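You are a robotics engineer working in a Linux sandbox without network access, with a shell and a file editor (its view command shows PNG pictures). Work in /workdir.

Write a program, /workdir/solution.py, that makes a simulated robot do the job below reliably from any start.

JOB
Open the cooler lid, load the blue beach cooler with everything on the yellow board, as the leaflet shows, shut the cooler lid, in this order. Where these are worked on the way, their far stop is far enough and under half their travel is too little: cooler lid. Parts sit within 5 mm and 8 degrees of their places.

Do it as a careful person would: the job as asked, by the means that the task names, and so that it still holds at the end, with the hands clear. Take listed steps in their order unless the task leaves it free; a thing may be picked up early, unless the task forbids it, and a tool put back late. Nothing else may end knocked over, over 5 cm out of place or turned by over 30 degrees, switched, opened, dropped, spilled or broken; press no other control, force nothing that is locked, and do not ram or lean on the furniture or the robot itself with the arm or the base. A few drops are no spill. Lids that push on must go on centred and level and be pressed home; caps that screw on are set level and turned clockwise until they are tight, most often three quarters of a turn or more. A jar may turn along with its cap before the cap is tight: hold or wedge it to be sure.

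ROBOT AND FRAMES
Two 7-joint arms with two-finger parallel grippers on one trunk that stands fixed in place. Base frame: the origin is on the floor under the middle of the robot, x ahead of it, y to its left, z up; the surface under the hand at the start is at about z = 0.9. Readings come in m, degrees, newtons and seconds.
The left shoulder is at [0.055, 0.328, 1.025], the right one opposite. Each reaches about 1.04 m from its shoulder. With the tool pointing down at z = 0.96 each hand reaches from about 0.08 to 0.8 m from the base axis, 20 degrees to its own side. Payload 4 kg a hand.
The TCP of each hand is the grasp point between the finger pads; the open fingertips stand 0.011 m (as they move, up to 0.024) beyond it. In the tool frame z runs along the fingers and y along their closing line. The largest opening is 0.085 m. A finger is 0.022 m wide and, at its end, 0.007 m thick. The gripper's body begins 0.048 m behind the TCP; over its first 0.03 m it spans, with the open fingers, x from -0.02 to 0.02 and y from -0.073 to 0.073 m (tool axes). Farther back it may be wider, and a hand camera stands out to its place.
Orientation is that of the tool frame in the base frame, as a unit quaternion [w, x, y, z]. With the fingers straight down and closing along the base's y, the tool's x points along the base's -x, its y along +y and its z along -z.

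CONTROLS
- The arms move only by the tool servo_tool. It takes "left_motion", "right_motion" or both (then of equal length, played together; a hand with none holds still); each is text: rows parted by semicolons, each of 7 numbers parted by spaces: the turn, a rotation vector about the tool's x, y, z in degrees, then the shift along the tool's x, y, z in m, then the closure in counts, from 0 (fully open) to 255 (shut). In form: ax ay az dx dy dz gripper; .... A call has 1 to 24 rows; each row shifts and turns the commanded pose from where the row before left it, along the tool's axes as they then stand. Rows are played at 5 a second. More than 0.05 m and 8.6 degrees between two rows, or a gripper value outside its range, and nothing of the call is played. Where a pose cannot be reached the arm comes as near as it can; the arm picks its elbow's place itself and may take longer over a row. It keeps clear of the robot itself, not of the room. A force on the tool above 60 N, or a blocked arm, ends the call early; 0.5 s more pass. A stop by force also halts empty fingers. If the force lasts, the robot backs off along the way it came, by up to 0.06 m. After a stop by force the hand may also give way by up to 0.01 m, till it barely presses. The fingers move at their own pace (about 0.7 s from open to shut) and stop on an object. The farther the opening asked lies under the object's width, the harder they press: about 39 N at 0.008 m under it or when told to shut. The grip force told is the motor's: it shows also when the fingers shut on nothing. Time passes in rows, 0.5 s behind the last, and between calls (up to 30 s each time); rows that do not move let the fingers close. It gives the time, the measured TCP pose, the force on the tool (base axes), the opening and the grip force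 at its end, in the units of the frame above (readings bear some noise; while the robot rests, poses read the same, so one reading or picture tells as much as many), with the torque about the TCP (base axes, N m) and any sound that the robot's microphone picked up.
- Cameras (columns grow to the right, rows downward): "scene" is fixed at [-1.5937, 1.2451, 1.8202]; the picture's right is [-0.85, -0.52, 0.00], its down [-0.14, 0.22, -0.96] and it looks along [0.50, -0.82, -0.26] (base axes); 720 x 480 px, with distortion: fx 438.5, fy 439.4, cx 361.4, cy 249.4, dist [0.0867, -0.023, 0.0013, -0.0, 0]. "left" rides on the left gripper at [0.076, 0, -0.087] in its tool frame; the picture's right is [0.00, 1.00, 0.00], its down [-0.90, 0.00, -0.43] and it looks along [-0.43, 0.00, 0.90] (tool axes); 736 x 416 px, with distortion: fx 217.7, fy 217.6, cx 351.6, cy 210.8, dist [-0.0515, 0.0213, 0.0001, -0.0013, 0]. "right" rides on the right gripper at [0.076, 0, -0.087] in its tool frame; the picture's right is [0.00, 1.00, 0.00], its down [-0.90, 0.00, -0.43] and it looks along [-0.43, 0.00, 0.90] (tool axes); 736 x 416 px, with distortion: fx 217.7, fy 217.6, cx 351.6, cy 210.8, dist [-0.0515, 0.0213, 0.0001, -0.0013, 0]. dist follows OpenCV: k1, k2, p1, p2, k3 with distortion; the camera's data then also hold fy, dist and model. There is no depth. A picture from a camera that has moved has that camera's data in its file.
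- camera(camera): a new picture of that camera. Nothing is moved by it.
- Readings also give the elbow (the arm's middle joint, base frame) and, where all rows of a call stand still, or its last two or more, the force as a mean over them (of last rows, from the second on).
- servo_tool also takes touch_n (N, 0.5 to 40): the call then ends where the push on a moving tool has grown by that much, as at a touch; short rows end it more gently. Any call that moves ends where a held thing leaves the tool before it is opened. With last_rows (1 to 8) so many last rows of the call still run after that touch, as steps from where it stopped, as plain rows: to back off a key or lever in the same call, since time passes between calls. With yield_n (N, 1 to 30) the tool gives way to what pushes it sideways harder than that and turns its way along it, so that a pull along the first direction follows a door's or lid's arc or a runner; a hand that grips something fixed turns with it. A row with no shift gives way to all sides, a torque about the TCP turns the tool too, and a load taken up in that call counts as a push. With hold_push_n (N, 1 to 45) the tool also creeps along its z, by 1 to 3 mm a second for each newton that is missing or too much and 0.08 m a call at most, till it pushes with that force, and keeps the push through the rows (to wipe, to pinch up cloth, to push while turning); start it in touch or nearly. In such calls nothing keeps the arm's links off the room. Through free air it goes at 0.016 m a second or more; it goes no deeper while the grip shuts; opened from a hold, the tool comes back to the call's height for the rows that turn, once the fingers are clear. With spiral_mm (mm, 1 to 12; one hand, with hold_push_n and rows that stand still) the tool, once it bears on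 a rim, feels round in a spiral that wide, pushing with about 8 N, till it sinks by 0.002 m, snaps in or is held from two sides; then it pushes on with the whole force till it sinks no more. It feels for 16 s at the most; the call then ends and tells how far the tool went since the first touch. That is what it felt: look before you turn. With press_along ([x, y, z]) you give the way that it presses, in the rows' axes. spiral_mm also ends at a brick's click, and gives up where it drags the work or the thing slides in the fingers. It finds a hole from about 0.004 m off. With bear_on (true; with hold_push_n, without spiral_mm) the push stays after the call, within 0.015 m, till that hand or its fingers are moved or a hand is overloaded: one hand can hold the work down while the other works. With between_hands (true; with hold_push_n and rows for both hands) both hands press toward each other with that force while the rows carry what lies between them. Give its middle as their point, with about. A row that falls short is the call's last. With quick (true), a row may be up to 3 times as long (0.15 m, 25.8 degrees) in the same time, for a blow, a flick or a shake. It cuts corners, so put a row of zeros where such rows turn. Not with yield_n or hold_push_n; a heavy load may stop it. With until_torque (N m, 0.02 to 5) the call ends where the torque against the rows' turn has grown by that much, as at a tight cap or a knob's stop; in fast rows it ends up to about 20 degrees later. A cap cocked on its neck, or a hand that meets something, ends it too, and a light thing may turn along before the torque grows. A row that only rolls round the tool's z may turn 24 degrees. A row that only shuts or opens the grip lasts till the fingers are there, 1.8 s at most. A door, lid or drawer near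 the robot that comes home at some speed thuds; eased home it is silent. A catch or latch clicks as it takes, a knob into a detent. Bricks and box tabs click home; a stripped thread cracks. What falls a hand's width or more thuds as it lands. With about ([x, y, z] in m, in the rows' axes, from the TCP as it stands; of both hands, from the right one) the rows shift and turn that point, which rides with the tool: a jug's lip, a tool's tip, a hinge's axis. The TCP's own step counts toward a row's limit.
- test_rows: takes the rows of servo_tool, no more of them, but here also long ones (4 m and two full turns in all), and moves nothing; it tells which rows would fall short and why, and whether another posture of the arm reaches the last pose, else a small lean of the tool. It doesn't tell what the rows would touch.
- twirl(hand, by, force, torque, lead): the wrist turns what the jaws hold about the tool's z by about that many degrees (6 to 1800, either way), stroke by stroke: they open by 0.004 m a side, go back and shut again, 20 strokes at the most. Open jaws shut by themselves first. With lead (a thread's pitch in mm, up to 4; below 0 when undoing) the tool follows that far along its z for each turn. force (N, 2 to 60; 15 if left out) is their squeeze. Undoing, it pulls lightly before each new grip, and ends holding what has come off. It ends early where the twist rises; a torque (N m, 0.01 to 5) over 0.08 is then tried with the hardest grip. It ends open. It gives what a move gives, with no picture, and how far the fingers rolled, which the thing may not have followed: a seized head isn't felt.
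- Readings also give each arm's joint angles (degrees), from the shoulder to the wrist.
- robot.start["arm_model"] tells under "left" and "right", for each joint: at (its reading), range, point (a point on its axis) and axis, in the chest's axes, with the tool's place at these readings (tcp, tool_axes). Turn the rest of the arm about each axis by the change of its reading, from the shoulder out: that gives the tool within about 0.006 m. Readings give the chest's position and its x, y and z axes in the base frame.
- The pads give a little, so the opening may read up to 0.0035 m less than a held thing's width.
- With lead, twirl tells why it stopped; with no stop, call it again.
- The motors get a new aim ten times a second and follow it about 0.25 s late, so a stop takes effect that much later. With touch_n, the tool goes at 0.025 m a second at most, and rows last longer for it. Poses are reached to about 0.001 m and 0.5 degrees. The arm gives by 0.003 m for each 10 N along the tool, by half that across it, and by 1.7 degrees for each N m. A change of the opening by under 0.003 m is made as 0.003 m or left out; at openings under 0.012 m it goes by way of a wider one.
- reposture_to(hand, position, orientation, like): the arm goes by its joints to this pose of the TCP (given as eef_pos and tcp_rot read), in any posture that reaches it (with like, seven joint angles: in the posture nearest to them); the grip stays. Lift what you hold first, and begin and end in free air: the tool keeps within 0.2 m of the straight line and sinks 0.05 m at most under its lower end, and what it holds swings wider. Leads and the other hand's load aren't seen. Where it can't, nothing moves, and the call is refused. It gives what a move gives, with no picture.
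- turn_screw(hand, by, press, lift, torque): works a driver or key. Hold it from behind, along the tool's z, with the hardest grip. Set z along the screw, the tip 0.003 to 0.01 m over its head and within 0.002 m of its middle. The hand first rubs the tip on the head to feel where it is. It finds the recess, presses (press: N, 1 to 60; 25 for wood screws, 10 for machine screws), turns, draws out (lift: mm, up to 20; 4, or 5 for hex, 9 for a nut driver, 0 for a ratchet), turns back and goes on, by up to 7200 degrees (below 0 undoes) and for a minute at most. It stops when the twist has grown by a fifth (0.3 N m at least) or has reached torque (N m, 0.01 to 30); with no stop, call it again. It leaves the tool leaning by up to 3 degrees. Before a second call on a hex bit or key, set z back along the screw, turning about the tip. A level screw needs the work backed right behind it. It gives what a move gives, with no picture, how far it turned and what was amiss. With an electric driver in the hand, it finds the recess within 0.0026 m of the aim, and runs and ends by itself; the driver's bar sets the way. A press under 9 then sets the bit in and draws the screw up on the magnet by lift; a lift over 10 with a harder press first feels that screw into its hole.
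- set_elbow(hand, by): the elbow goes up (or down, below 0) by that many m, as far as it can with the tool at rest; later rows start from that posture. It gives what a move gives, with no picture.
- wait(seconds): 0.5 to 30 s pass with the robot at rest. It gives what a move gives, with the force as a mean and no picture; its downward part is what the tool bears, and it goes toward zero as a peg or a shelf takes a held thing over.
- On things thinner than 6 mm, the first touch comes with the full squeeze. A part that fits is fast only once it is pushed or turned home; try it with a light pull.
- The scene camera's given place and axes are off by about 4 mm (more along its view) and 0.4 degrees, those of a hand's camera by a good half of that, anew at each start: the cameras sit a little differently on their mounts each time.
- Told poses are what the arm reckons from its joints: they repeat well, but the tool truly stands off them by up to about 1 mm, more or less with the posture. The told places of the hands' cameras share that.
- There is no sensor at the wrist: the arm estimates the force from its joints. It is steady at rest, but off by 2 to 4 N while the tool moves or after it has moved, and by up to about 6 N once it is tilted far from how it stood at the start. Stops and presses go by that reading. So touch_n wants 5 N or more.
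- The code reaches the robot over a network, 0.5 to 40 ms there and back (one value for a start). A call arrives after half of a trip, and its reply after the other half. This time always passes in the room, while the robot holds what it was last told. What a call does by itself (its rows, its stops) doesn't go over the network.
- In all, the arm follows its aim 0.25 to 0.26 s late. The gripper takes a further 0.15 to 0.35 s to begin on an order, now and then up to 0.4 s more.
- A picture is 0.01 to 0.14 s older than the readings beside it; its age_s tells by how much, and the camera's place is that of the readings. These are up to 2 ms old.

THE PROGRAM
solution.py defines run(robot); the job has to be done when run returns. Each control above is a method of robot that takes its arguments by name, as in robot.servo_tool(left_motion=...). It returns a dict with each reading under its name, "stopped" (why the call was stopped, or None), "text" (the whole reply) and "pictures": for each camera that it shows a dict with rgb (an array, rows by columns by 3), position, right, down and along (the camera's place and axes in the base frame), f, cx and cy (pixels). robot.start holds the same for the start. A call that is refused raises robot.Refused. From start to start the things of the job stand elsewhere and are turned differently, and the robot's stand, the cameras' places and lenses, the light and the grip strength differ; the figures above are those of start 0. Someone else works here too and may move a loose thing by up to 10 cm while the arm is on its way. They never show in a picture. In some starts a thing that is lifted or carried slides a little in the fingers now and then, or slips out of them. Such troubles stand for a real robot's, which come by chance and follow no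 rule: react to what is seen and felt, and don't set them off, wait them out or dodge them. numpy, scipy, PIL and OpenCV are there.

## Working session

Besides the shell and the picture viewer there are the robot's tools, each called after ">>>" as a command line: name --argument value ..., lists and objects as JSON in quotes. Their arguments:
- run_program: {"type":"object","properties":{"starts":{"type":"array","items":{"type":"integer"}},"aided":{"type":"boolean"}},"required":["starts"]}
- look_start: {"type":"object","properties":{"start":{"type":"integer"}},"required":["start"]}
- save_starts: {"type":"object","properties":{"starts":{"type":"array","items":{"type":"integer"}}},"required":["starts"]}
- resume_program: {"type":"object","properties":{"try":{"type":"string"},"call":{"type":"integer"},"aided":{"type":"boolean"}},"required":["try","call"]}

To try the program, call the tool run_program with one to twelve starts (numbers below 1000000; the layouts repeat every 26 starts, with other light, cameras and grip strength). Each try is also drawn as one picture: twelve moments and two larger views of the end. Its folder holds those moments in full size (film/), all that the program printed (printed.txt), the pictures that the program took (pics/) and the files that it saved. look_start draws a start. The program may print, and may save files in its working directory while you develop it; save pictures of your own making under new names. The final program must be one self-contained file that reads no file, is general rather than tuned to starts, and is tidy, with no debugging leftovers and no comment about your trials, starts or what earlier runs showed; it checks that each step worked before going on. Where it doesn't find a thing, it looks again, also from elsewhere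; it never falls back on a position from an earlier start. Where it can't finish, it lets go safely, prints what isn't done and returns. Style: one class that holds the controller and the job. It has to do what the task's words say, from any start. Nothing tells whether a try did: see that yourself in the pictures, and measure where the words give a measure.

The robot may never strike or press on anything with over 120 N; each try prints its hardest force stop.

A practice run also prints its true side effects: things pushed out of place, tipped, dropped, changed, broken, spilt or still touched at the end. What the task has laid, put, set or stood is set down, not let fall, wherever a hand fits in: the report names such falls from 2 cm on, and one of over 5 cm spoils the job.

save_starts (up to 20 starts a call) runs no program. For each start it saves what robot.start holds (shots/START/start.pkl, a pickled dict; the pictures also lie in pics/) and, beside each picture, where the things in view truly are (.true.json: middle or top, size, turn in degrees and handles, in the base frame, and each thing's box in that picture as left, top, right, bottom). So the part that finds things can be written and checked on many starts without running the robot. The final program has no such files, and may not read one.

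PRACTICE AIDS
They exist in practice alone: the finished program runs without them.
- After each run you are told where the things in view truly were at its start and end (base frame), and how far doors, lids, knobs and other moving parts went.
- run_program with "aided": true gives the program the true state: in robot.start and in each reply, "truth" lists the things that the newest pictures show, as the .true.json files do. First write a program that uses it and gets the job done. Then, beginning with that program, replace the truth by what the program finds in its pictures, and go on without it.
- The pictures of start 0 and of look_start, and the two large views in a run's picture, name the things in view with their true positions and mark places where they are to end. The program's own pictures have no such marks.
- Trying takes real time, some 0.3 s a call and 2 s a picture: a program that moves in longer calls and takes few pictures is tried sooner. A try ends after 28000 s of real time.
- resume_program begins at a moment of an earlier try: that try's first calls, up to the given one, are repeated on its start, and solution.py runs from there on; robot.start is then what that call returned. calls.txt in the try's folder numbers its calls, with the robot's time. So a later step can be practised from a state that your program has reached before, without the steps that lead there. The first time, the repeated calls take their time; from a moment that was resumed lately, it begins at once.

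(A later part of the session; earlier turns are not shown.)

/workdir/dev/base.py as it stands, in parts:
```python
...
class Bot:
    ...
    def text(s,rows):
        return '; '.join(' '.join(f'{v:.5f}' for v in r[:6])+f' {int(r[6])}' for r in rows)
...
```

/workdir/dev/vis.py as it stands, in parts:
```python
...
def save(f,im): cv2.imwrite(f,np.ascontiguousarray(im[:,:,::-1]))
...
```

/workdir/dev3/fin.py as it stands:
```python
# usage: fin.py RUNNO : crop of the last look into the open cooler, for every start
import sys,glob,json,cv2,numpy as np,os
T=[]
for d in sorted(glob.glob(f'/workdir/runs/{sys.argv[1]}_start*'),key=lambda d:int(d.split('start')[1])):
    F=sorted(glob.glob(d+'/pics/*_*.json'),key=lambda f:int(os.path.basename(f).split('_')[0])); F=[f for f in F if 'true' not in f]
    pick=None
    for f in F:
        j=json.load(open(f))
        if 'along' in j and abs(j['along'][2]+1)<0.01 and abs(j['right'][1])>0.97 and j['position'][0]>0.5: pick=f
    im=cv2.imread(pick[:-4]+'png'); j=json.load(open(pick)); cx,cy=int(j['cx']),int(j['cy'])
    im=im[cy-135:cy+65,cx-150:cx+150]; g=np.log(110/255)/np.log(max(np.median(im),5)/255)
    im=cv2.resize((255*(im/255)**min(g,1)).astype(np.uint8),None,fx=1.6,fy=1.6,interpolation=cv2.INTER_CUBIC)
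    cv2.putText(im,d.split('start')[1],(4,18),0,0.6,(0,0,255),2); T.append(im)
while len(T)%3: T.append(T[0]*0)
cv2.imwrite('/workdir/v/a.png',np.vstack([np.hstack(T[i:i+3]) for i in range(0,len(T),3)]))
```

```bash
cd /workdir && cp solution.py src_old/solution_062.py && python3 dev3/fin.py 062 && ls runs/062_start154 && ls runs/062_start154/pics | tail -40 && tail -150 runs/062_start154/calls.txt | cut -c1-170
```

```text
calls.txt
film
film.png
pics
printed.txt
solution.py
409_left.json
409_left.png
412_left.json
412_left.png
421_left.json
421_left.png
423_left.json
423_left.png
425_left.json
425_left.png
429_right.json
429_right.png
431_right.json
431_right.png
433_right.json
433_right.png
435_right.json
435_right.png
438_right.json
438_right.png
441_right.json
441_right.png
449_right.json
449_right.png
453_left.json
453_left.png
455_left.json
455_left.png
460_right.json
460_right.png
462_right.json
462_right.png
464_right.json
464_right.png
466_right.json
466_right.png
470_left.json
470_left.png
474_left.json
474_left.png
286 505.0 s servo_tool
287 505.0 s camera
288 508.4 s test_rows
289 511.1 s servo_tool
290 511.1 s camera
291 516.0 s test_rows
292 517.7 s servo_tool
293 517.7 s camera
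294 521.4 s test_rows
295 522.3 s servo_tool
296 523.5 s servo_tool
297 524.4 s servo_tool
298 526.9 s servo_tool
299 528.5 s servo_tool
300 531.7 s servo_tool
301 531.8 s camera
302 535.7 s servo_tool
303 535.7 s camera
304 539.0 s servo_tool
305 541.0 s reposture_to
306 545.6 s servo_tool
307 545.7 s camera
308 549.5 s test_rows
309 555.4 s servo_tool
310 556.5 s servo_tool
311 556.5 s camera
312 561.2 s test_rows
313 562.2 s servo_tool
314 563.2 s servo_tool
315 564.2 s servo_tool
316 566.7 s servo_tool
317 568.0 s servo_tool
318 571.1 s servo_tool
319 578.6 s reposture_to
320 581.5 s servo_tool
321 581.5 s camera
322 584.5 s servo_tool
323 587.1 s reposture_to
324 589.8 s servo_tool
325 589.8 s camera
326 593.0 s servo_tool
327 593.0 s camera
328 596.9 s test_rows
329 599.9 s servo_tool
330 599.9 s camera
331 605.1 s test_rows
332 606.5 s servo_tool
333 607.4 s servo_tool
334 608.4 s servo_tool
335 610.8 s servo_tool
336 612.3 s servo_tool
337 615.6 s servo_tool
338 615.6 s camera
339 619.5 s servo_tool
340 619.6 s camera
341 623.0 s servo_tool
342 625.3 s reposture_to
343 629.6 s servo_tool
344 629.6 s camera
345 633.7 s test_rows
346 636.7 s servo_tool
347 636.8 s camera
348 641.9 s test_rows
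349 643.3 s servo_tool
350 644.3 s servo_tool
351 645.3 s servo_tool
352 647.7 s servo_tool
353 649.0 s servo_tool
354 652.9 s servo_tool
355 652.9 s camera
356 655.9 s servo_tool
357 658.6 s reposture_to
358 661.3 s servo_tool
359 661.3 s camera
360 664.4 s servo_tool
361 664.4 s camera
362 667.6 s servo_tool
363 667.6 s camera
364 671.4 s test_rows
365 674.1 s servo_tool
366 674.2 s camera
367 679.3 s test_rows
368 680.6 s servo_tool
369 681.8 s servo_tool
370 682.8 s servo_tool
371 685.1 s servo_tool
372 686.8 s servo_tool
373 690.1 s servo_tool
374 690.1 s camera
375 694.1 s servo_tool
376 694.1 s camera
377 697.5 s servo_tool
378 697.5 s camera
379 701.2 s servo_tool
380 703.1 s reposture_to
381 705.6 s servo_tool
382 705.6 s camera
383 707.8 s servo_tool
384 707.8 s camera
385 710.3 s servo_tool
386 710.3 s camera
387 712.4 s servo_tool
388 712.4 s camera
389 717.0 s servo_tool
390 717.0 s camera
391 720.7 s test_rows
392 723.0 s servo_tool
393 723.1 s camera
394 727.9 s test_rows
395 728.8 s servo_tool
396 729.8 s servo_tool
397 730.9 s servo_tool
398 733.2 s servo_tool
399 734.5 s servo_tool
400 737.8 s servo_tool
401 737.8 s camera
402 740.1 s servo_tool
403 742.4 s reposture_to
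404 745.1 s servo_tool
405 745.1 s camera
406 748.5 s servo_tool
407 748.5 s camera
408 751.6 s servo_tool
409 753.2 s reposture_to
410 756.4 s servo_tool
411 756.4 s camera
412 758.3 s servo_tool
413 758.3 s camera
414 760.9 s servo_tool
415 760.9 s camera
416 762.9 s servo_tool
417 762.9 s camera
418 765.4 s servo_tool
419 767.1 s reposture_to
420 770.0 s servo_tool
421 770.0 s camera
422 774.2 s test_rows
423 780.1 s servo_tool
424 782.0 s servo_tool
425 782.0 s camera
426 787.0 s test_rows
427 788.4 s servo_tool
428 789.5 s servo_tool
429 790.5 s servo_tool
430 792.8 s servo_tool
431 794.5 s servo_tool
432 796.3 s servo_tool
433 805.7 s reposture_to
434 806.9 s servo_tool
435 809.1 s reposture_to
```

View /workdir/v/a.png

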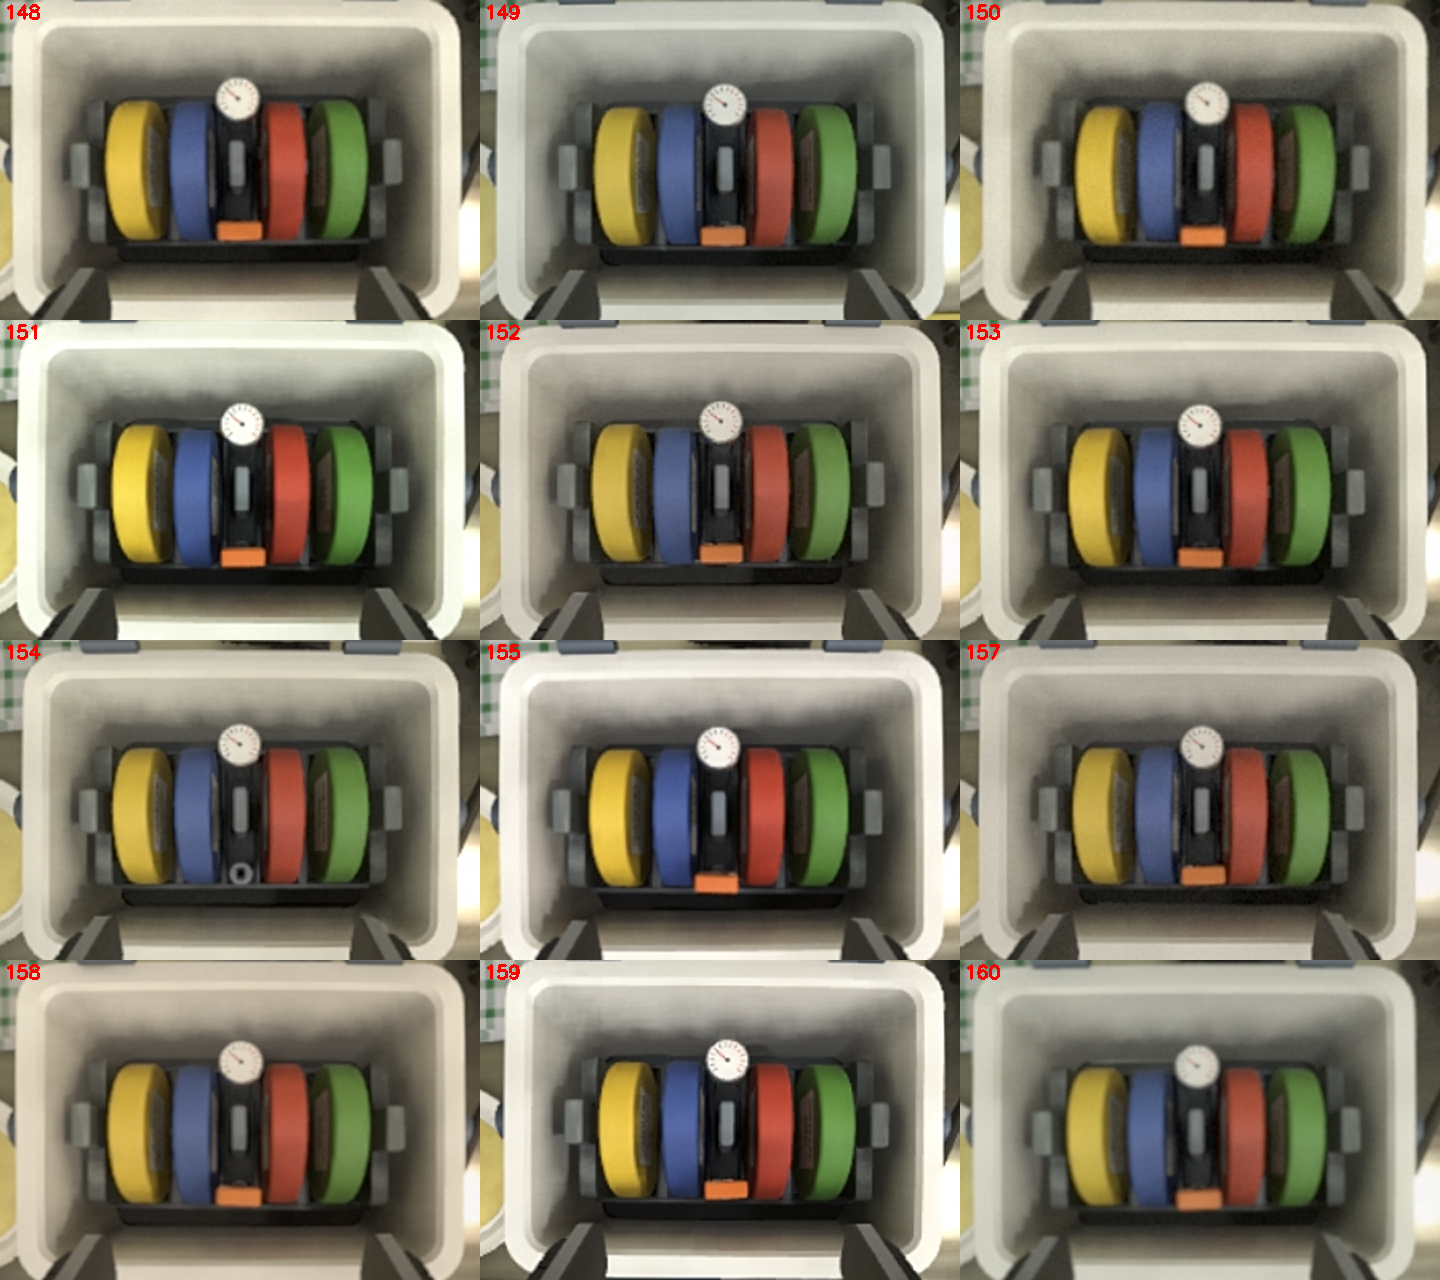

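View /workdir/runs/062_start154/film.png

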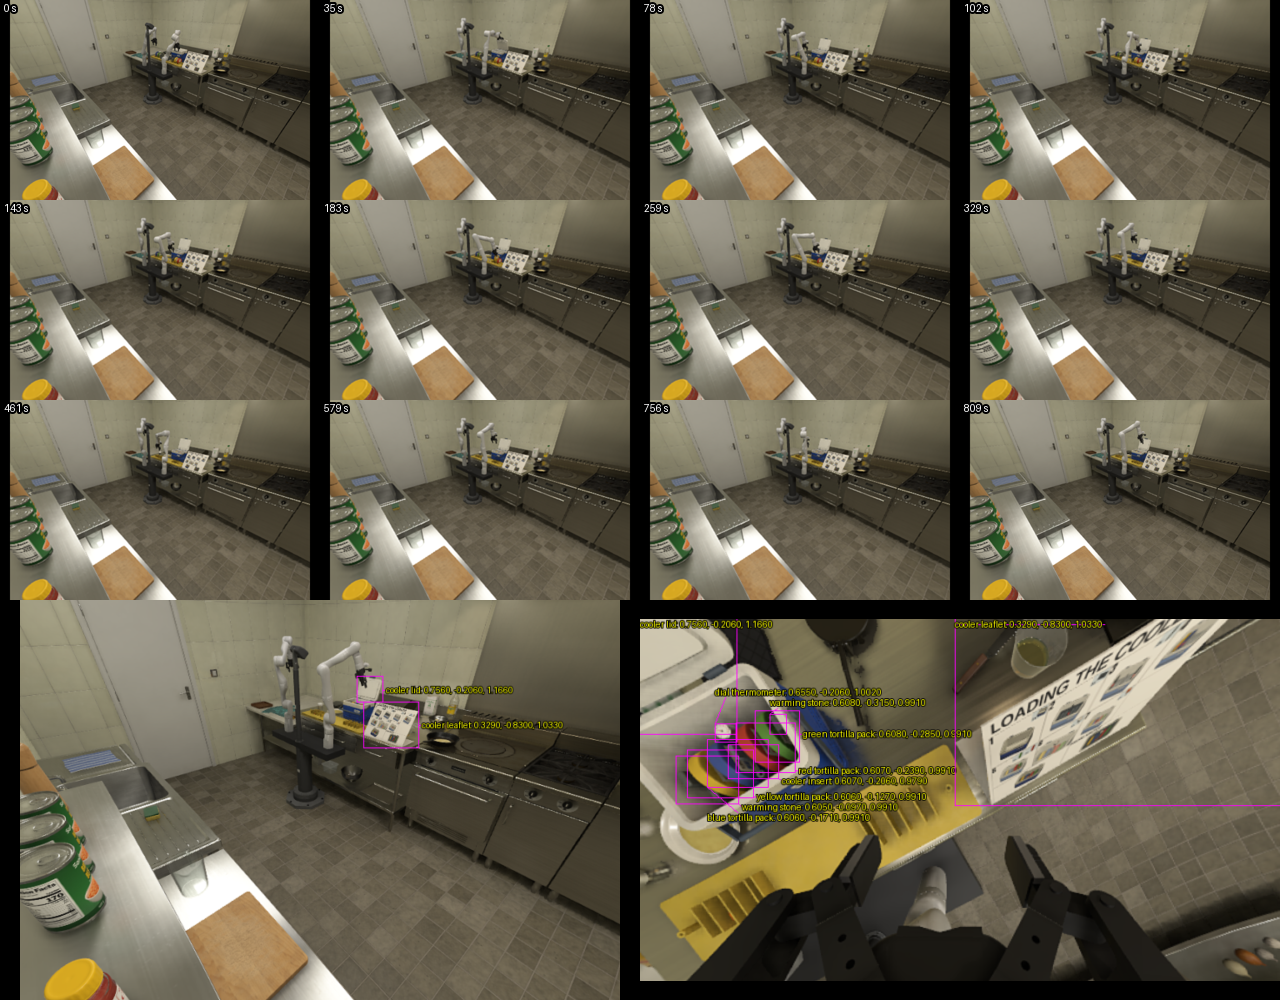

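```bash
cd /workdir && ls runs/062_start154/pics/*left.png | tail -32 | tr '\n' ' '; python3 - <<'E'
from PIL import Image, ImageDraw
import glob
fs=sorted(glob.glob('runs/062_start154/pics/*_left.png'))[-30:]
fs=fs[:12]
W=Image.new('RGB',(736*2,416*6))
for i,f in enumerate(fs):
    im=Image.open(f).convert('RGB'); ImageDraw.Draw(im).text((5,5),f[-12:],fill='red'); W.paste(im,((i%2)*736,(i//2)*416))
W.resize((1104,1872)).save('v/b.png')
E
```

```text
runs/062_start154/pics/000_left.png runs/062_start154/pics/283_left.png runs/062_start154/pics/285_left.png runs/062_start154/pics/288_left.png runs/062_start154/pics/300_left.png runs/062_start154/pics/302_left.png runs/062_start154/pics/326_left.png runs/062_start154/pics/328_left.png runs/062_start154/pics/331_left.png runs/062_start154/pics/334_left.png runs/062_start154/pics/343_left.png runs/062_start154/pics/345_left.png runs/062_start154/pics/369_left.png runs/062_start154/pics/371_left.png runs/062_start154/pics/374_left.png runs/062_start154/pics/383_left.png runs/062_start154/pics/385_left.png runs/062_start154/pics/405_left.png runs/062_start154/pics/407_left.png runs/062_start154/pics/409_left.png runs/062_start154/pics/412_left.png runs/062_start154/pics/421_left.png runs/062_start154/pics/423_left.png runs/062_start154/pics/425_left.png runs/062_start154/pics/453_left.png runs/062_start154/pics/455_left.png runs/062_start154/pics/470_left.png runs/062_start154/pics/474_left.png 
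```

View /workdir/v/b.png

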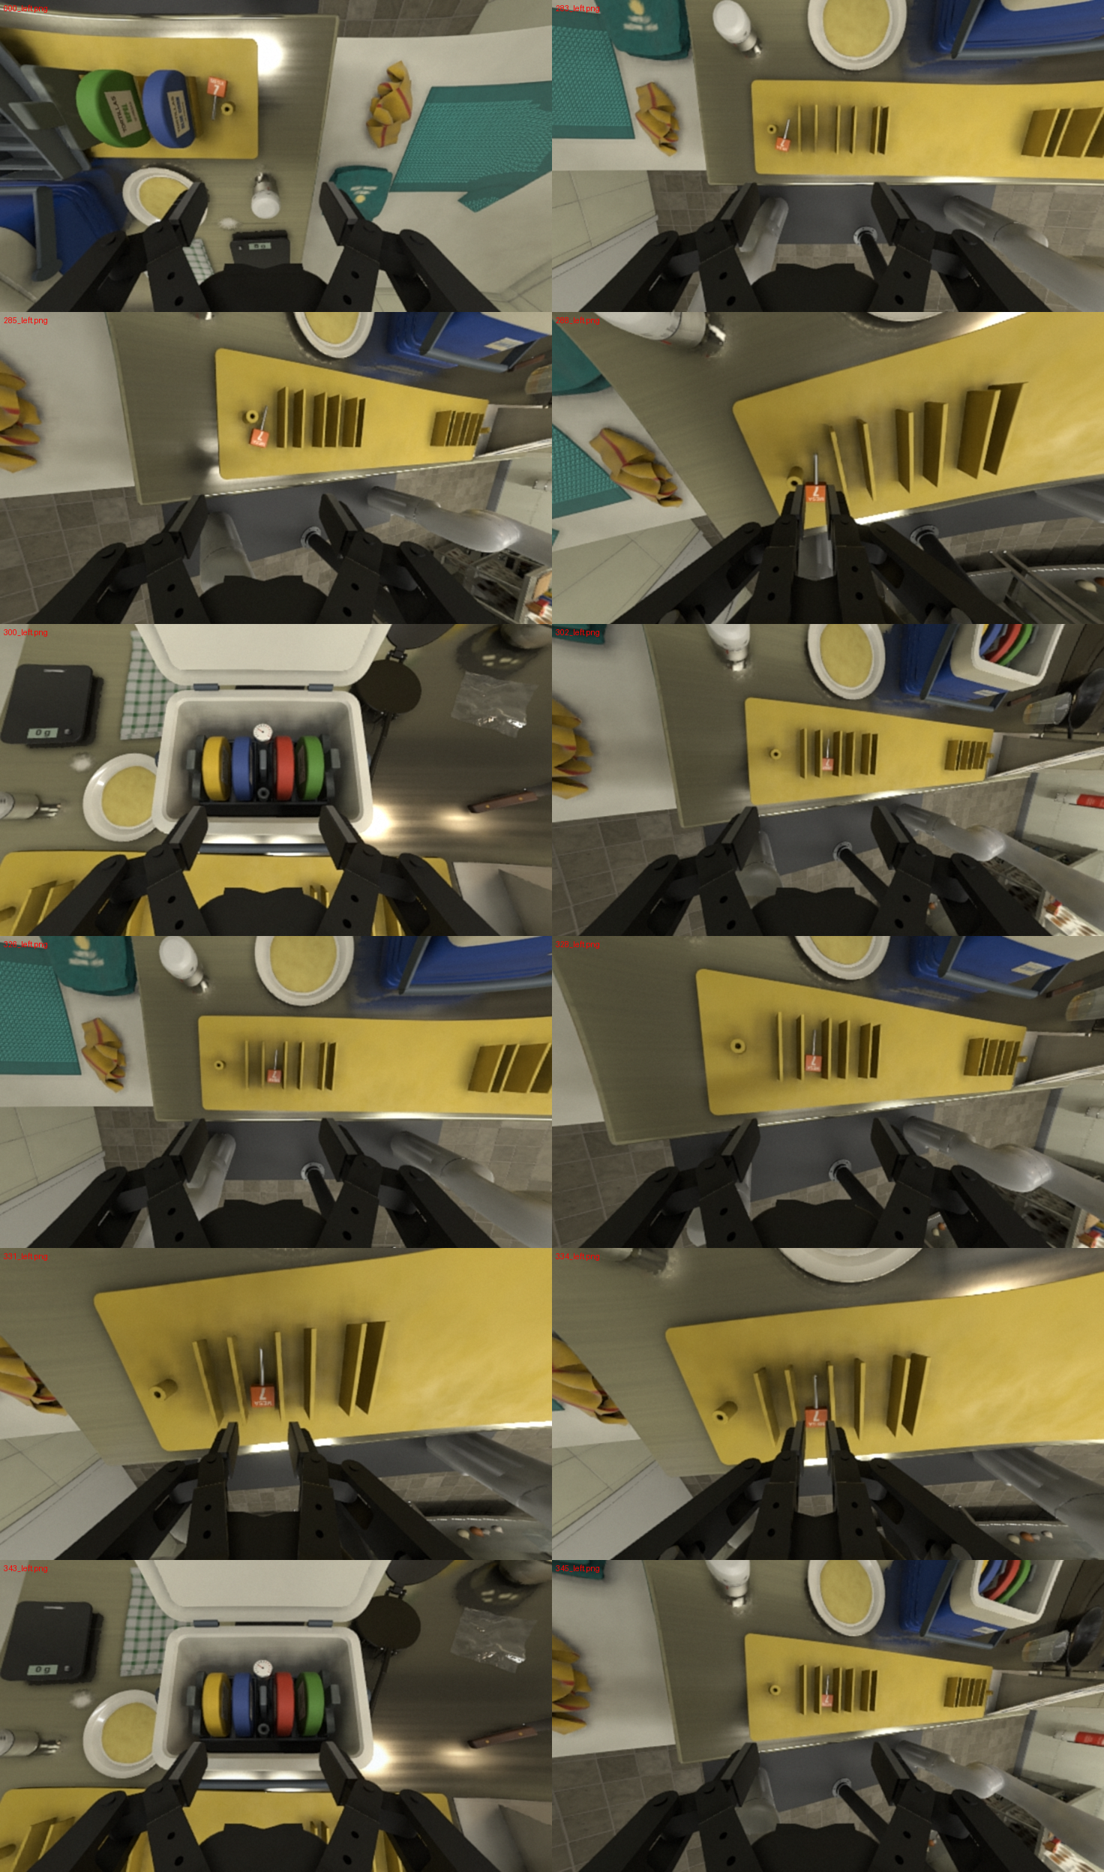

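```bash
cd /workdir && sed -n 1,420p src/job.py
```

```text
SIDE = {"left": 1, "right": -1}
SAFE = RIM + 0.075
STEM = 0.006
LANES = [side * y for side in (1, -1) for y in (0.15, 0.2145, 0.255, 0.295, 0.335, 0.378)]
UPRIGHT = np.cos(np.radians(10))


class Trouble(Exception):
    """A step went wrong; the hand backs off and the step is tried anew."""


class CoolerJob:
    def __init__(self, robot):
        self.robot, self.state = robot, robot.start
        self.mounts = {hand: camera_mount(robot.start["pictures"][hand]) for hand in SIDE}
        self.hand, self.width = "left", OPENING
        self.cooler = self.board = self.overview = self.way_back = None
        self.nest = shift(z=FLOOR)
        self.done, self.loaded, self.tried, self.latched, self.failures = [], [], [], False, 0
        self.likely = dict.fromkeys(PARTS, 0.0) | {"thermometer": -0.32, "marker": 0.32}
        self.occupied = {y for part in PARTS.values() for y in part.holders}

    # ---- Controller: one hand works at a time, the other waits aside.

    def reading(self, name):
        return self.state[f"{self.hand}_{name}"]

    def tcp(self):
        w, x, y, z = self.reading("tcp_rot")
        pose = shift(*self.reading("eef_pos"))
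        pose[:3, :3] = Rotation.from_quat([x, y, z, w]).as_matrix()
        return pose

    def rows(self, poses, step, angle):
        """The rows that lead straight from pose to pose, none longer than the step and the angle."""
        closure = int(np.clip(round(255 * (1 - self.width / OPENING)), 0, 255))
        rows = []
        for start, end in zip([self.tcp(), *poses], poses):
            count = int(max(1, *np.ceil(np.divide(gap(start, end), (step, angle)))))
            change = offset(inv(start) @ end) / count
            for done in range(count):
                row = np.r_[np.degrees(change[3:]), Rotation.from_rotvec(-done * change[3:]).apply(change[:3])]
                rows.append(" ".join(f"{value:.5f}" for value in row) + f" {closure}")
        return rows

    def reaches(self, poses):
        with suppress(self.robot.Refused):
            return "fall short" not in self.robot.test_rows(**{f"{self.hand}_motion": "; ".join(self.rows(poses, 1, 180))})["text"]
        return False

    def play(self, poses, step=0.04, **options):
        """Runs straight from pose to pose; tells whether the way was gone to its end."""
        rows = self.rows(poses, step, min(7.5, 250 * step))
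        for first in range(0, len(rows), 24):
            self.state = self.robot.servo_tool(**{f"{self.hand}_motion": "; ".join(rows[first:first + 24])}, **options)
            if "left the tool" in self.state["text"] and self.way_back:
                raise Trouble("the part slipped out of the fingers")
            if self.state["stopped"] or "out of reach" in self.state["text"]:
                return False
        return True

    def move(self, *poses, step=0.04):
        done = self.play(poses, step)
        distance, angle = gap(self.tcp(), poses[-1])
        if not done or distance > 0.006 or angle > 3:
            raise Trouble(f"the {self.hand} hand did not get where it was sent")

    def feel(self, pose, force=6, step=0.005):
        """Creeps to a pose until something is touched twice; gives the distance that is left."""
        for _ in range(2):
            if self.play([pose], step, touch_n=force):
                break
        return gap(self.tcp(), pose)[0]

    def grip(self, width):
        self.width = width
        self.play([self.tcp()])
        return self.reading("gripper_width")

    def look(self):
        picture, opening = self.robot.camera(camera=self.hand)["pictures"][self.hand], self.reading("gripper_width")
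        if self.mounts[self.hand][1] < 0.8 and opening > 0.084:
            self.mounts[self.hand] = max(self.mounts[self.hand], camera_mount(picture), key=lambda item: item[1])
        return View(picture, self.mounts[self.hand][0], opening)

    def wrist(self, pose, hand=None):
        """Where the wrist stands from the shoulder."""
        return pose[:3, 3] - 0.309 * pose[:3, 2] - [0.06, 0.33 * SIDE[hand or self.hand], 1.025]

    def stretch(self, pose, hand=None):
        return np.linalg.norm(self.wrist(pose, hand))

    def azimuth(self, pose, hand=None):
        x, y, _ = self.wrist(pose, hand)
        return np.degrees(np.arctan2(y, x))

    def roll(self, pose, hand=None):
        """Roughly the last joint's angle."""
        return wrap(np.degrees(np.arctan2(pose[0, 1], -pose[1, 1])) - self.azimuth(pose, hand))

    def eased(self, pose, about=None):
        """The pose, leaned about a point as little as brings it into reach."""
        pivot = shift(*(pose if about is None else about)[:3, 3])
        leaned = [pivot @ turn("y", -lean) @ inv(pivot) @ pose for lean in range(35)]
        return next((pose for pose in leaned if self.stretch(pose) < 0.715), leaned[-1])

    def reposture(self, pose):
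        x, y, z, w = Rotation.from_matrix(pose[:3, :3]).as_quat()
        like = [-self.azimuth(pose), 0, 0, 85, 0, 70, self.roll(pose)]
        self.state = self.robot.reposture_to(hand=self.hand, position=pose[:3, 3].tolist(), orientation=[w, x, y, z], like=like)

    def way_round(self, here, pose):
        """A straight way on which the wrist turns in the direction that its last joint allows."""
        twist = self.roll(pose) - self.roll(here)
        shares = (0.25, 0.5, 0.75) if abs(twist) > 90 else ()
        return [blend(here @ turn("z", -twist * k), pose @ turn("z", twist * (1 - k)), k) for k in shares] + [pose]

    def swing(self, pose):
        self.move(*self.way_round(self.tcp(), pose))

    def route(self, pose, height=SAFE):
        """The way to a pose over all that stands on the counter."""
        start, end = (self.eased(at_height(p, max(p[2, 3], height))) for p in (self.tcp(), pose))
        return [start, *self.way_round(start, end), pose]

    def travel(self, pose):
        self.move(*self.route(pose))

    def unwind(self, pose):
        """Takes the empty hand high over the board and from there to a pose, in a plain posture."""
        here, self.width = self.tcp(), OPENING
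        high = shift(*([0.35, np.clip(pose[1, 3], -0.35, 0.35), 1.26] - here[:3, 3])) @ here
        if not self.play([self.eased(at_height(here, max(here[2, 3], SAFE))), plumbed(high)]):
            here = plumbed(self.tcp())
            self.play([self.eased(at_height(here, here[2, 3] + 0.02)), self.eased(at_height(here, 1.22))])
        if self.tcp()[2, 3] < SAFE + 0.03:
            self.reposture(self.eased(at_height(plumbed(here), 1.26)))
        self.reposture(pose)

    def park(self):
        self.unwind(shift(0.30, 0.52 * SIDE[self.hand], 1.30) @ tool(30 * SIDE[self.hand], 20))

    def limber(self):
        """Opens the hand, and unwinds the arm if its joints have wandered far."""
        self.width, joints = OPENING, np.abs(self.reading("joint angles"))
        if max(joints[0], joints[2]) > 70 or joints[5] > 112 or joints[6] > 100:
            self.unwind(shift(0.36, 0.28 * SIDE[self.hand], 1.26) @ tool(0, 20))

    def approach(self, hand, pose):
        """Brings this hand, empty and open, to a pose."""
        if hand != self.hand:
            self.park()
            self.hand = hand
        self.limber()
        self.travel(pose)

    def viewpoint(self, target, distance, attitude, up=12):
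        """The tool's pose at which its camera sees the target from that far, clear of the fingers."""
        sight = place(attitude @ turn("y", -up), [0, 0, distance]) + place(attitude, CAMERA[:3, 3])
        return shift(*(target - sight)) @ attitude

    def take(self, pose, width, *lift):
        """Creeps to a grasp, shuts the fingers on something of that width and lifts it along the given shifts."""
        if self.feel(pose) > 0.005:
            raise Trouble("the fingers met something on their way")
        opening = self.width
        if abs(self.grip(0.0) - width) > 0.004:
            self.grip(opening)
            raise Trouble("the fingers did not close on the part")
        grasp = self.tcp()
        self.way_back = opening, [change @ grasp for change in reversed(lift)], grasp
        self.move(*(change @ grasp for change in lift), step=0.01)
        return grasp

    def release(self, width):
        self.way_back = None
        self.grip(width)

    def put_back(self, opening, above, grasp):
        """Sets what the hand holds down where it was taken, or else on whatever is below."""
        raised, high = (self.eased(at_height(pose, SAFE + 0.08)) for pose in (self.tcp(), above[0]))
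        drawn_back = shift(min(0, 0.5 - raised[0, 3])) @ raised
        with suppress(self.robot.Refused):
            if not self.play([raised, drawn_back, *self.way_round(drawn_back, high)]):
                self.reposture(high)
        arrived = gap(self.tcp(), high)[0] < 0.08 and self.play(above[:1]) and self.play(above, step=0.01)
        self.feel(grasp if arrived else at_height(self.tcp(), grasp[2, 3]))
        self.grip(opening)

    def back_off(self):
        """Empties the hand and takes it up to where it is clear of everything."""
        way_back, self.way_back, self.overview = self.way_back, None, None
        if way_back and self.grip(0.0) > 0.003:
            self.put_back(*way_back)
        here = self.tcp()
        self.play([self.eased(at_height(here, here[2, 3] + 0.04)), self.eased(at_height(here, max(here[2, 3] + 0.04, SAFE)))], 0.02)
        self.grip(OPENING)
        self.limber()

    # ---- The lid

    def see_cooler(self, view, shut=False):
        """Brings the cooler's pose up to date; tells whether it was found."""
        for reach in (0.012, 0.12):
            pose, support = find_cooler(view, self.cooler, shut, reach, reach)
            if support > (0.55 if shut else 0.7):
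                self.cooler = pose
                return True
        return False

    def search_cooler(self):
        for x, y, pitch in ((0.36, -0.2, 45), (0.4, -0.05, 40), (0.4, -0.4, 40)):
            self.approach("right", shift(x, y, 1.27) @ tool(0, pitch))
            pose, support = find_cooler(self.look(), shift(0.65, y + 0.05), True, 0.2, 0.36)
            if support > 0.52:
                return pose
        raise Trouble("the cooler was not found")

    def lid_angle(self):
        if self.cooler is None:
            self.cooler = self.search_cooler()
        self.approach("right", self.cooler @ shift(-0.2, 0.02 * self.failures, RIM + 0.14) @ tool(0, 62))
        view = self.look()
        if not (self.see_cooler(view) or self.see_cooler(view, shut=True)):
            raise Trouble("the cooler was not found")
        return find_lid(view, self.cooler)

    def look_inside(self):
        self.width = OPENING
        self.travel(self.eased(self.cooler @ shift(-0.065, 0, RIM + 0.11) @ tool(0, 25), self.cooler @ shift(z=RIM)))
        view = self.look()
        if not self.see_cooler(view):
            raise Trouble("the open cooler was not found")
        return view

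    def is_open(self):
        return self.lid_angle() > 98 and self.look_inside() is not None

    def lid_hold(self, angle, inward=0.0):
        """The tool's pose with the lid's tab between the fingers."""
        radius = np.interp(angle, [45, 80], [0.2245, 0.223]) - inward
        tab = self.cooler @ shift(*place(HINGE @ turn("y", angle), [-radius, 0, 0.013]))
        return self.eased(tab @ tool(0, np.interp(angle, [0, 45, 85, 108], [52, 66, 66, 56])) @ shift(z=-0.0076), tab)

    def take_lid(self):
        angle = self.lid_angle()
        angle = 0 if angle < 5 else 108 if angle > 100 else angle
        self.move(self.lid_hold(angle) @ shift(z=-0.05))
        if angle == 0 and not self.see_cooler(self.look(), shut=True):
            raise Trouble("the lid's tab was not found")
        self.move(self.lid_hold(angle) @ shift(z=-0.03))
        if self.feel(self.lid_hold(angle)) > 0.005:
            raise Trouble("the fingers met the lid")
        if abs(self.grip(0.076) - 0.08) > 0.0015:
            self.leave_lid()
            raise Trouble("the fingers did not close on the lid's tab")
        return angle

    def leave_lid(self):
        self.grip(OPENING)
        self.play([self.tcp() @ shift(z=-0.06)], step=0.02)

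    def open_lid(self):
        """Swings the lid back, bearing a little toward its hinge so that the empty cooler is not lifted."""
        angles = np.r_[np.arange(self.take_lid() + 3, 106, 3), 106]
        self.play([self.lid_hold(angle, np.interp(angle, [55, 78], [0, 0.004])) for angle in angles])
        self.leave_lid()

    def shut_lid(self):
        angle = self.take_lid()
        if self.play([self.lid_hold(between) for between in np.arange(angle - 3, 8, -3)]):
            for between in range(min(7, int(angle)), -5, -1):
                self.play([self.lid_hold(between)])
                pressed = self.reading("force")[2] > 30
                self.latched = "click" in self.state["text"] or (pressed and self.tcp()[2, 3] < self.lid_hold(0)[2, 3] + 0.002)
                if self.latched or pressed:
                    break
        self.leave_lid()

    # ---- The insert, the stones and the packs

    def survey(self, aside=0.0):
        middle = self.cooler @ shift(-0.27, 0.07) if self.board is None else self.board
        pose = middle @ shift(-0.05, aside, 1.22) @ tool(0, 22)
        self.approach("left" if pose[1, 3] > 0.06 else "right", pose)
        self.overview = self.look()
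        if self.board is None:
            board, support = find_board(self.overview, middle)
            self.board = board if support > 0.42 else None

    def locate(self, name):
        """Where a part stands: by the last overview or else by new ones, in its holder or anywhere on the board."""
        part = PARTS[name]
        for aside in (0.0, -0.15, 0.15):
            if aside or self.overview is None:
                self.survey(aside)
            if self.board is None:
                continue
            top = self.board @ shift(z=BOARD)
            patches = [(top @ shift(y=y), 0.02, 0.006, [np.eye(4)], 0.001) for y in part.holders]
            patches += [(top @ shift(y=aside), 0.1, 0.3 if part.holders else 0.14, turns("z", range(-90, 90, 4)), 0.003, 6)]
            for patch in patches:
                pose = find_standing(self.overview, part, self.board, *patch)
                if pose is not None:
                    return pose
        raise Trouble(f"the {name} was not found")

    def see_standing(self, name, near, least=0.57):
        upright, attitudes = shift(*near[:3, 3]) @ turn("z", heading(near)), turns("z", (-2, 0, 2))
        if PARTS[name].holders and near[2, 2] < 0.996:
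            attitudes = [inv(upright) @ near @ lean for lean in turns("x", (-4, 0, 4))]
        pose = find_standing(self.look(), PARTS[name], self.board, upright, 0.012, 0.008, attitudes, 0.001, least=least)
        if pose is None:
            raise Trouble(f"the {name} is no longer where it was")
        return pose

    def pick(self, name, pose, hand, opening):
        """Lifts a standing part; gives its pose in the tool's frame and the way on to above the cooler's rim."""
        part, azimuth = PARTS[name], np.degrees(np.arctan2(pose[1, 3] - 0.33 * SIDE[hand], 0.6))
        if name == "insert" and abs(wrap(heading(pose) - azimuth)) > 90:
            pose = pose @ turn("z", 180)
        self.approach(hand, self.viewpoint(place(pose, [0, 0, 0.06]), 0.27, turn("x", 0.4 * azimuth) @ tool(0, 20)))
        pose = self.see_standing(name, pose, 0.47)
        self.swing(pose @ shift(z=0.06) @ part.hold)
        pose = self.see_standing(name, pose)
        self.width = opening
        self.move(pose @ shift(z=0.035) @ part.hold)
        lift = [shift(*0.045 * pose[:3, 2])]
        if name == "insert":
            far = place(pose, np.c_[rounded(0.0835, 0.1232, 0.0135), np.zeros(20)])[:, 0].max()
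            clear_of_handle = min(0, self.cooler[0, 3] - 0.157 - far)
            lift = [shift(z=0.012), shift(clear_of_handle, 0, 0.012), shift(clear_of_handle, 0, 0.057)]
        self.likely[name] = place(inv(self.board), pose[:3, 3])[1]
        self.occupied = {y for y in self.occupied if abs(y - self.likely[name]) > 0.02}
        held = inv(self.take(pose @ part.hold, part.width, *lift)) @ pose
        here = self.tcp()
        aside = here[1, 3] - self.cooler[1, 3]
        return held, [shift(z=0.075) @ here, shift(0, np.clip(aside, -0.25, 0.25) - aside, 0.13) @ here]

    def seat(self, name):
        return self.cooler @ (shift(z=FLOOR) if name == "insert" else self.nest) @ PARTS[name].seat

    def contents(self):
        inside = [(PARTS[name].shape, self.cooler @ self.nest @ PARTS[name].seat) for name in self.loaded]
        return [(OPEN_COOLER, self.cooler), *inside]

    def posed(self, pose, held):
        """The tool's pose that brings the held part to this pose, leaned if that is out of reach."""
        return self.eased(pose @ inv(held), pose)

    def aim(self, name, held, dangling=False):
        """Measures anew how the part sits in the fingers."""
        view = self.look()
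        pose, support = find_held(view, PARTS[name], view.tool @ held, dangling)
        if support < (0.65 if name == "insert" else 0.58 if "pack" in name else 0.5):
            raise Trouble(f"the {name} does not sit in the fingers as it was taken")
        seen = inv(view.tool) @ pose
        if PARTS[name].head and abs(place(inv(held) @ seen, [0, 0, -0.044])[0]) < 0.004:
            return blend(held, seen, 0.5)
        return seen

    def lower(self, seat, held, over, inside, home):
        """Feels a part into its opening, a little aside if it strikes the edge, and on down. Heights are over the seat."""
        for x, y in ((0, 0), (0, 2.5), (0, -2.5), (2.5, 0), (-2.5, 0), (0, 5), (0, -5), (5, 0), (-5, 0)):
            aimed = shift(x / 1000, y / 1000) @ seat
            self.move(self.posed(aimed @ shift(z=over), held), step=0.02)
            if (self.feel(self.posed(aimed @ shift(z=inside), held), step=0.003) < 0.004
                    and self.feel(aimed @ shift(z=home) @ inv(held), force=7) < 0.016):
                return
            self.move(self.posed(aimed @ shift(z=over), held), step=0.02)
        raise Trouble("the part does not go into its place")

    def load_insert(self, name):
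        held, way = self.pick(name, self.locate(name), "right", 0.04)
        rim = RIM - FLOOR
        self.move(*way, self.seat(name) @ shift(z=rim + 0.025) @ inv(held), step=0.03)
        held = self.aim(name, held)
        self.lower(self.seat(name), held, rim + 0.008, rim - 0.025, -0.002)
        self.release(0.04)
        self.move(shift(z=0.06) @ self.tcp(), step=0.03)

    def load_stone(self, name):
        held, way = self.pick(name, self.locate_upright(name), "right", 0.055)
        inward = -np.sign(PARTS[name].seat[1, 3])
        self.move(*way, self.posed(self.seat(name) @ shift(0, 0.02 * inward, 0.16), held), step=0.03)
        held = self.aim(name, held)
        way = [self.seat(name) @ shift(0, y * inward, z) for y, z in ((0.015, 0.13), (0.008, 0.1), (0.004, 0.07))]
        self.move(*(self.posed(pose, held) for pose in way), step=0.02)
        self.lower(self.seat(name), held, 0.047, 0.02, -0.0015)
        self.release(0.05)
        here = self.tcp()
        self.move(self.eased(shift(0, 0.008 * inward, 0.04) @ here), self.eased(shift(-0.06, 0.058 * inward, 0.1) @ here), step=0.02)

    def pack_hand(self, name, pose):
        """The hand that stretches least to take the pack and to seat it."""
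        ends = pose @ shift(z=0.12) @ PARTS[name].hold, shift(z=0.04) @ self.seat(name) @ PARTS[name].hold
        return min(SIDE, key=lambda hand: max(self.stretch(end, hand) for end in ends) + 0.03 * (hand != self.hand))

    def load_pack(self, name):
        pose = self.locate_upright(name)
        held, way = self.pick(name, pose, self.pack_hand(name, pose), 0.055)
        outward = np.sign(PARTS[name].seat[1, 3])
        lean = shift(0, 0.001 * outward)
        if abs(PARTS[name].seat[1, 3]) > 0.05:
            lean = lean @ shift(z=0.0014) @ turn("x", 6 * outward)
        self.move(*way, self.posed(shift(z=0.16) @ self.seat(name) @ lean, held), step=0.03)
        held = self.aim(name, held)
        seat = self.seat(name) @ lean
        self.move(*(self.posed(shift(z=z) @ seat, held) for z in (0.12, 0.08)), step=0.02)
        self.lower(seat, held, 0.047, 0.02, -0.0015)
        self.release(0.03)
        self.move(self.eased(shift(*0.035 * seat[:3, 2]) @ self.tcp()), step=0.01)
        self.move(self.eased(shift(-0.03, 0, 0.04) @ self.tcp()))

    def is_loaded(self, name):
        """Looks into the cooler: does the part sit in its place?"""
        view, part = self.look_inside(), PARTS[name]
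        others = self.contents()[:1] + self.contents()[2:]
```

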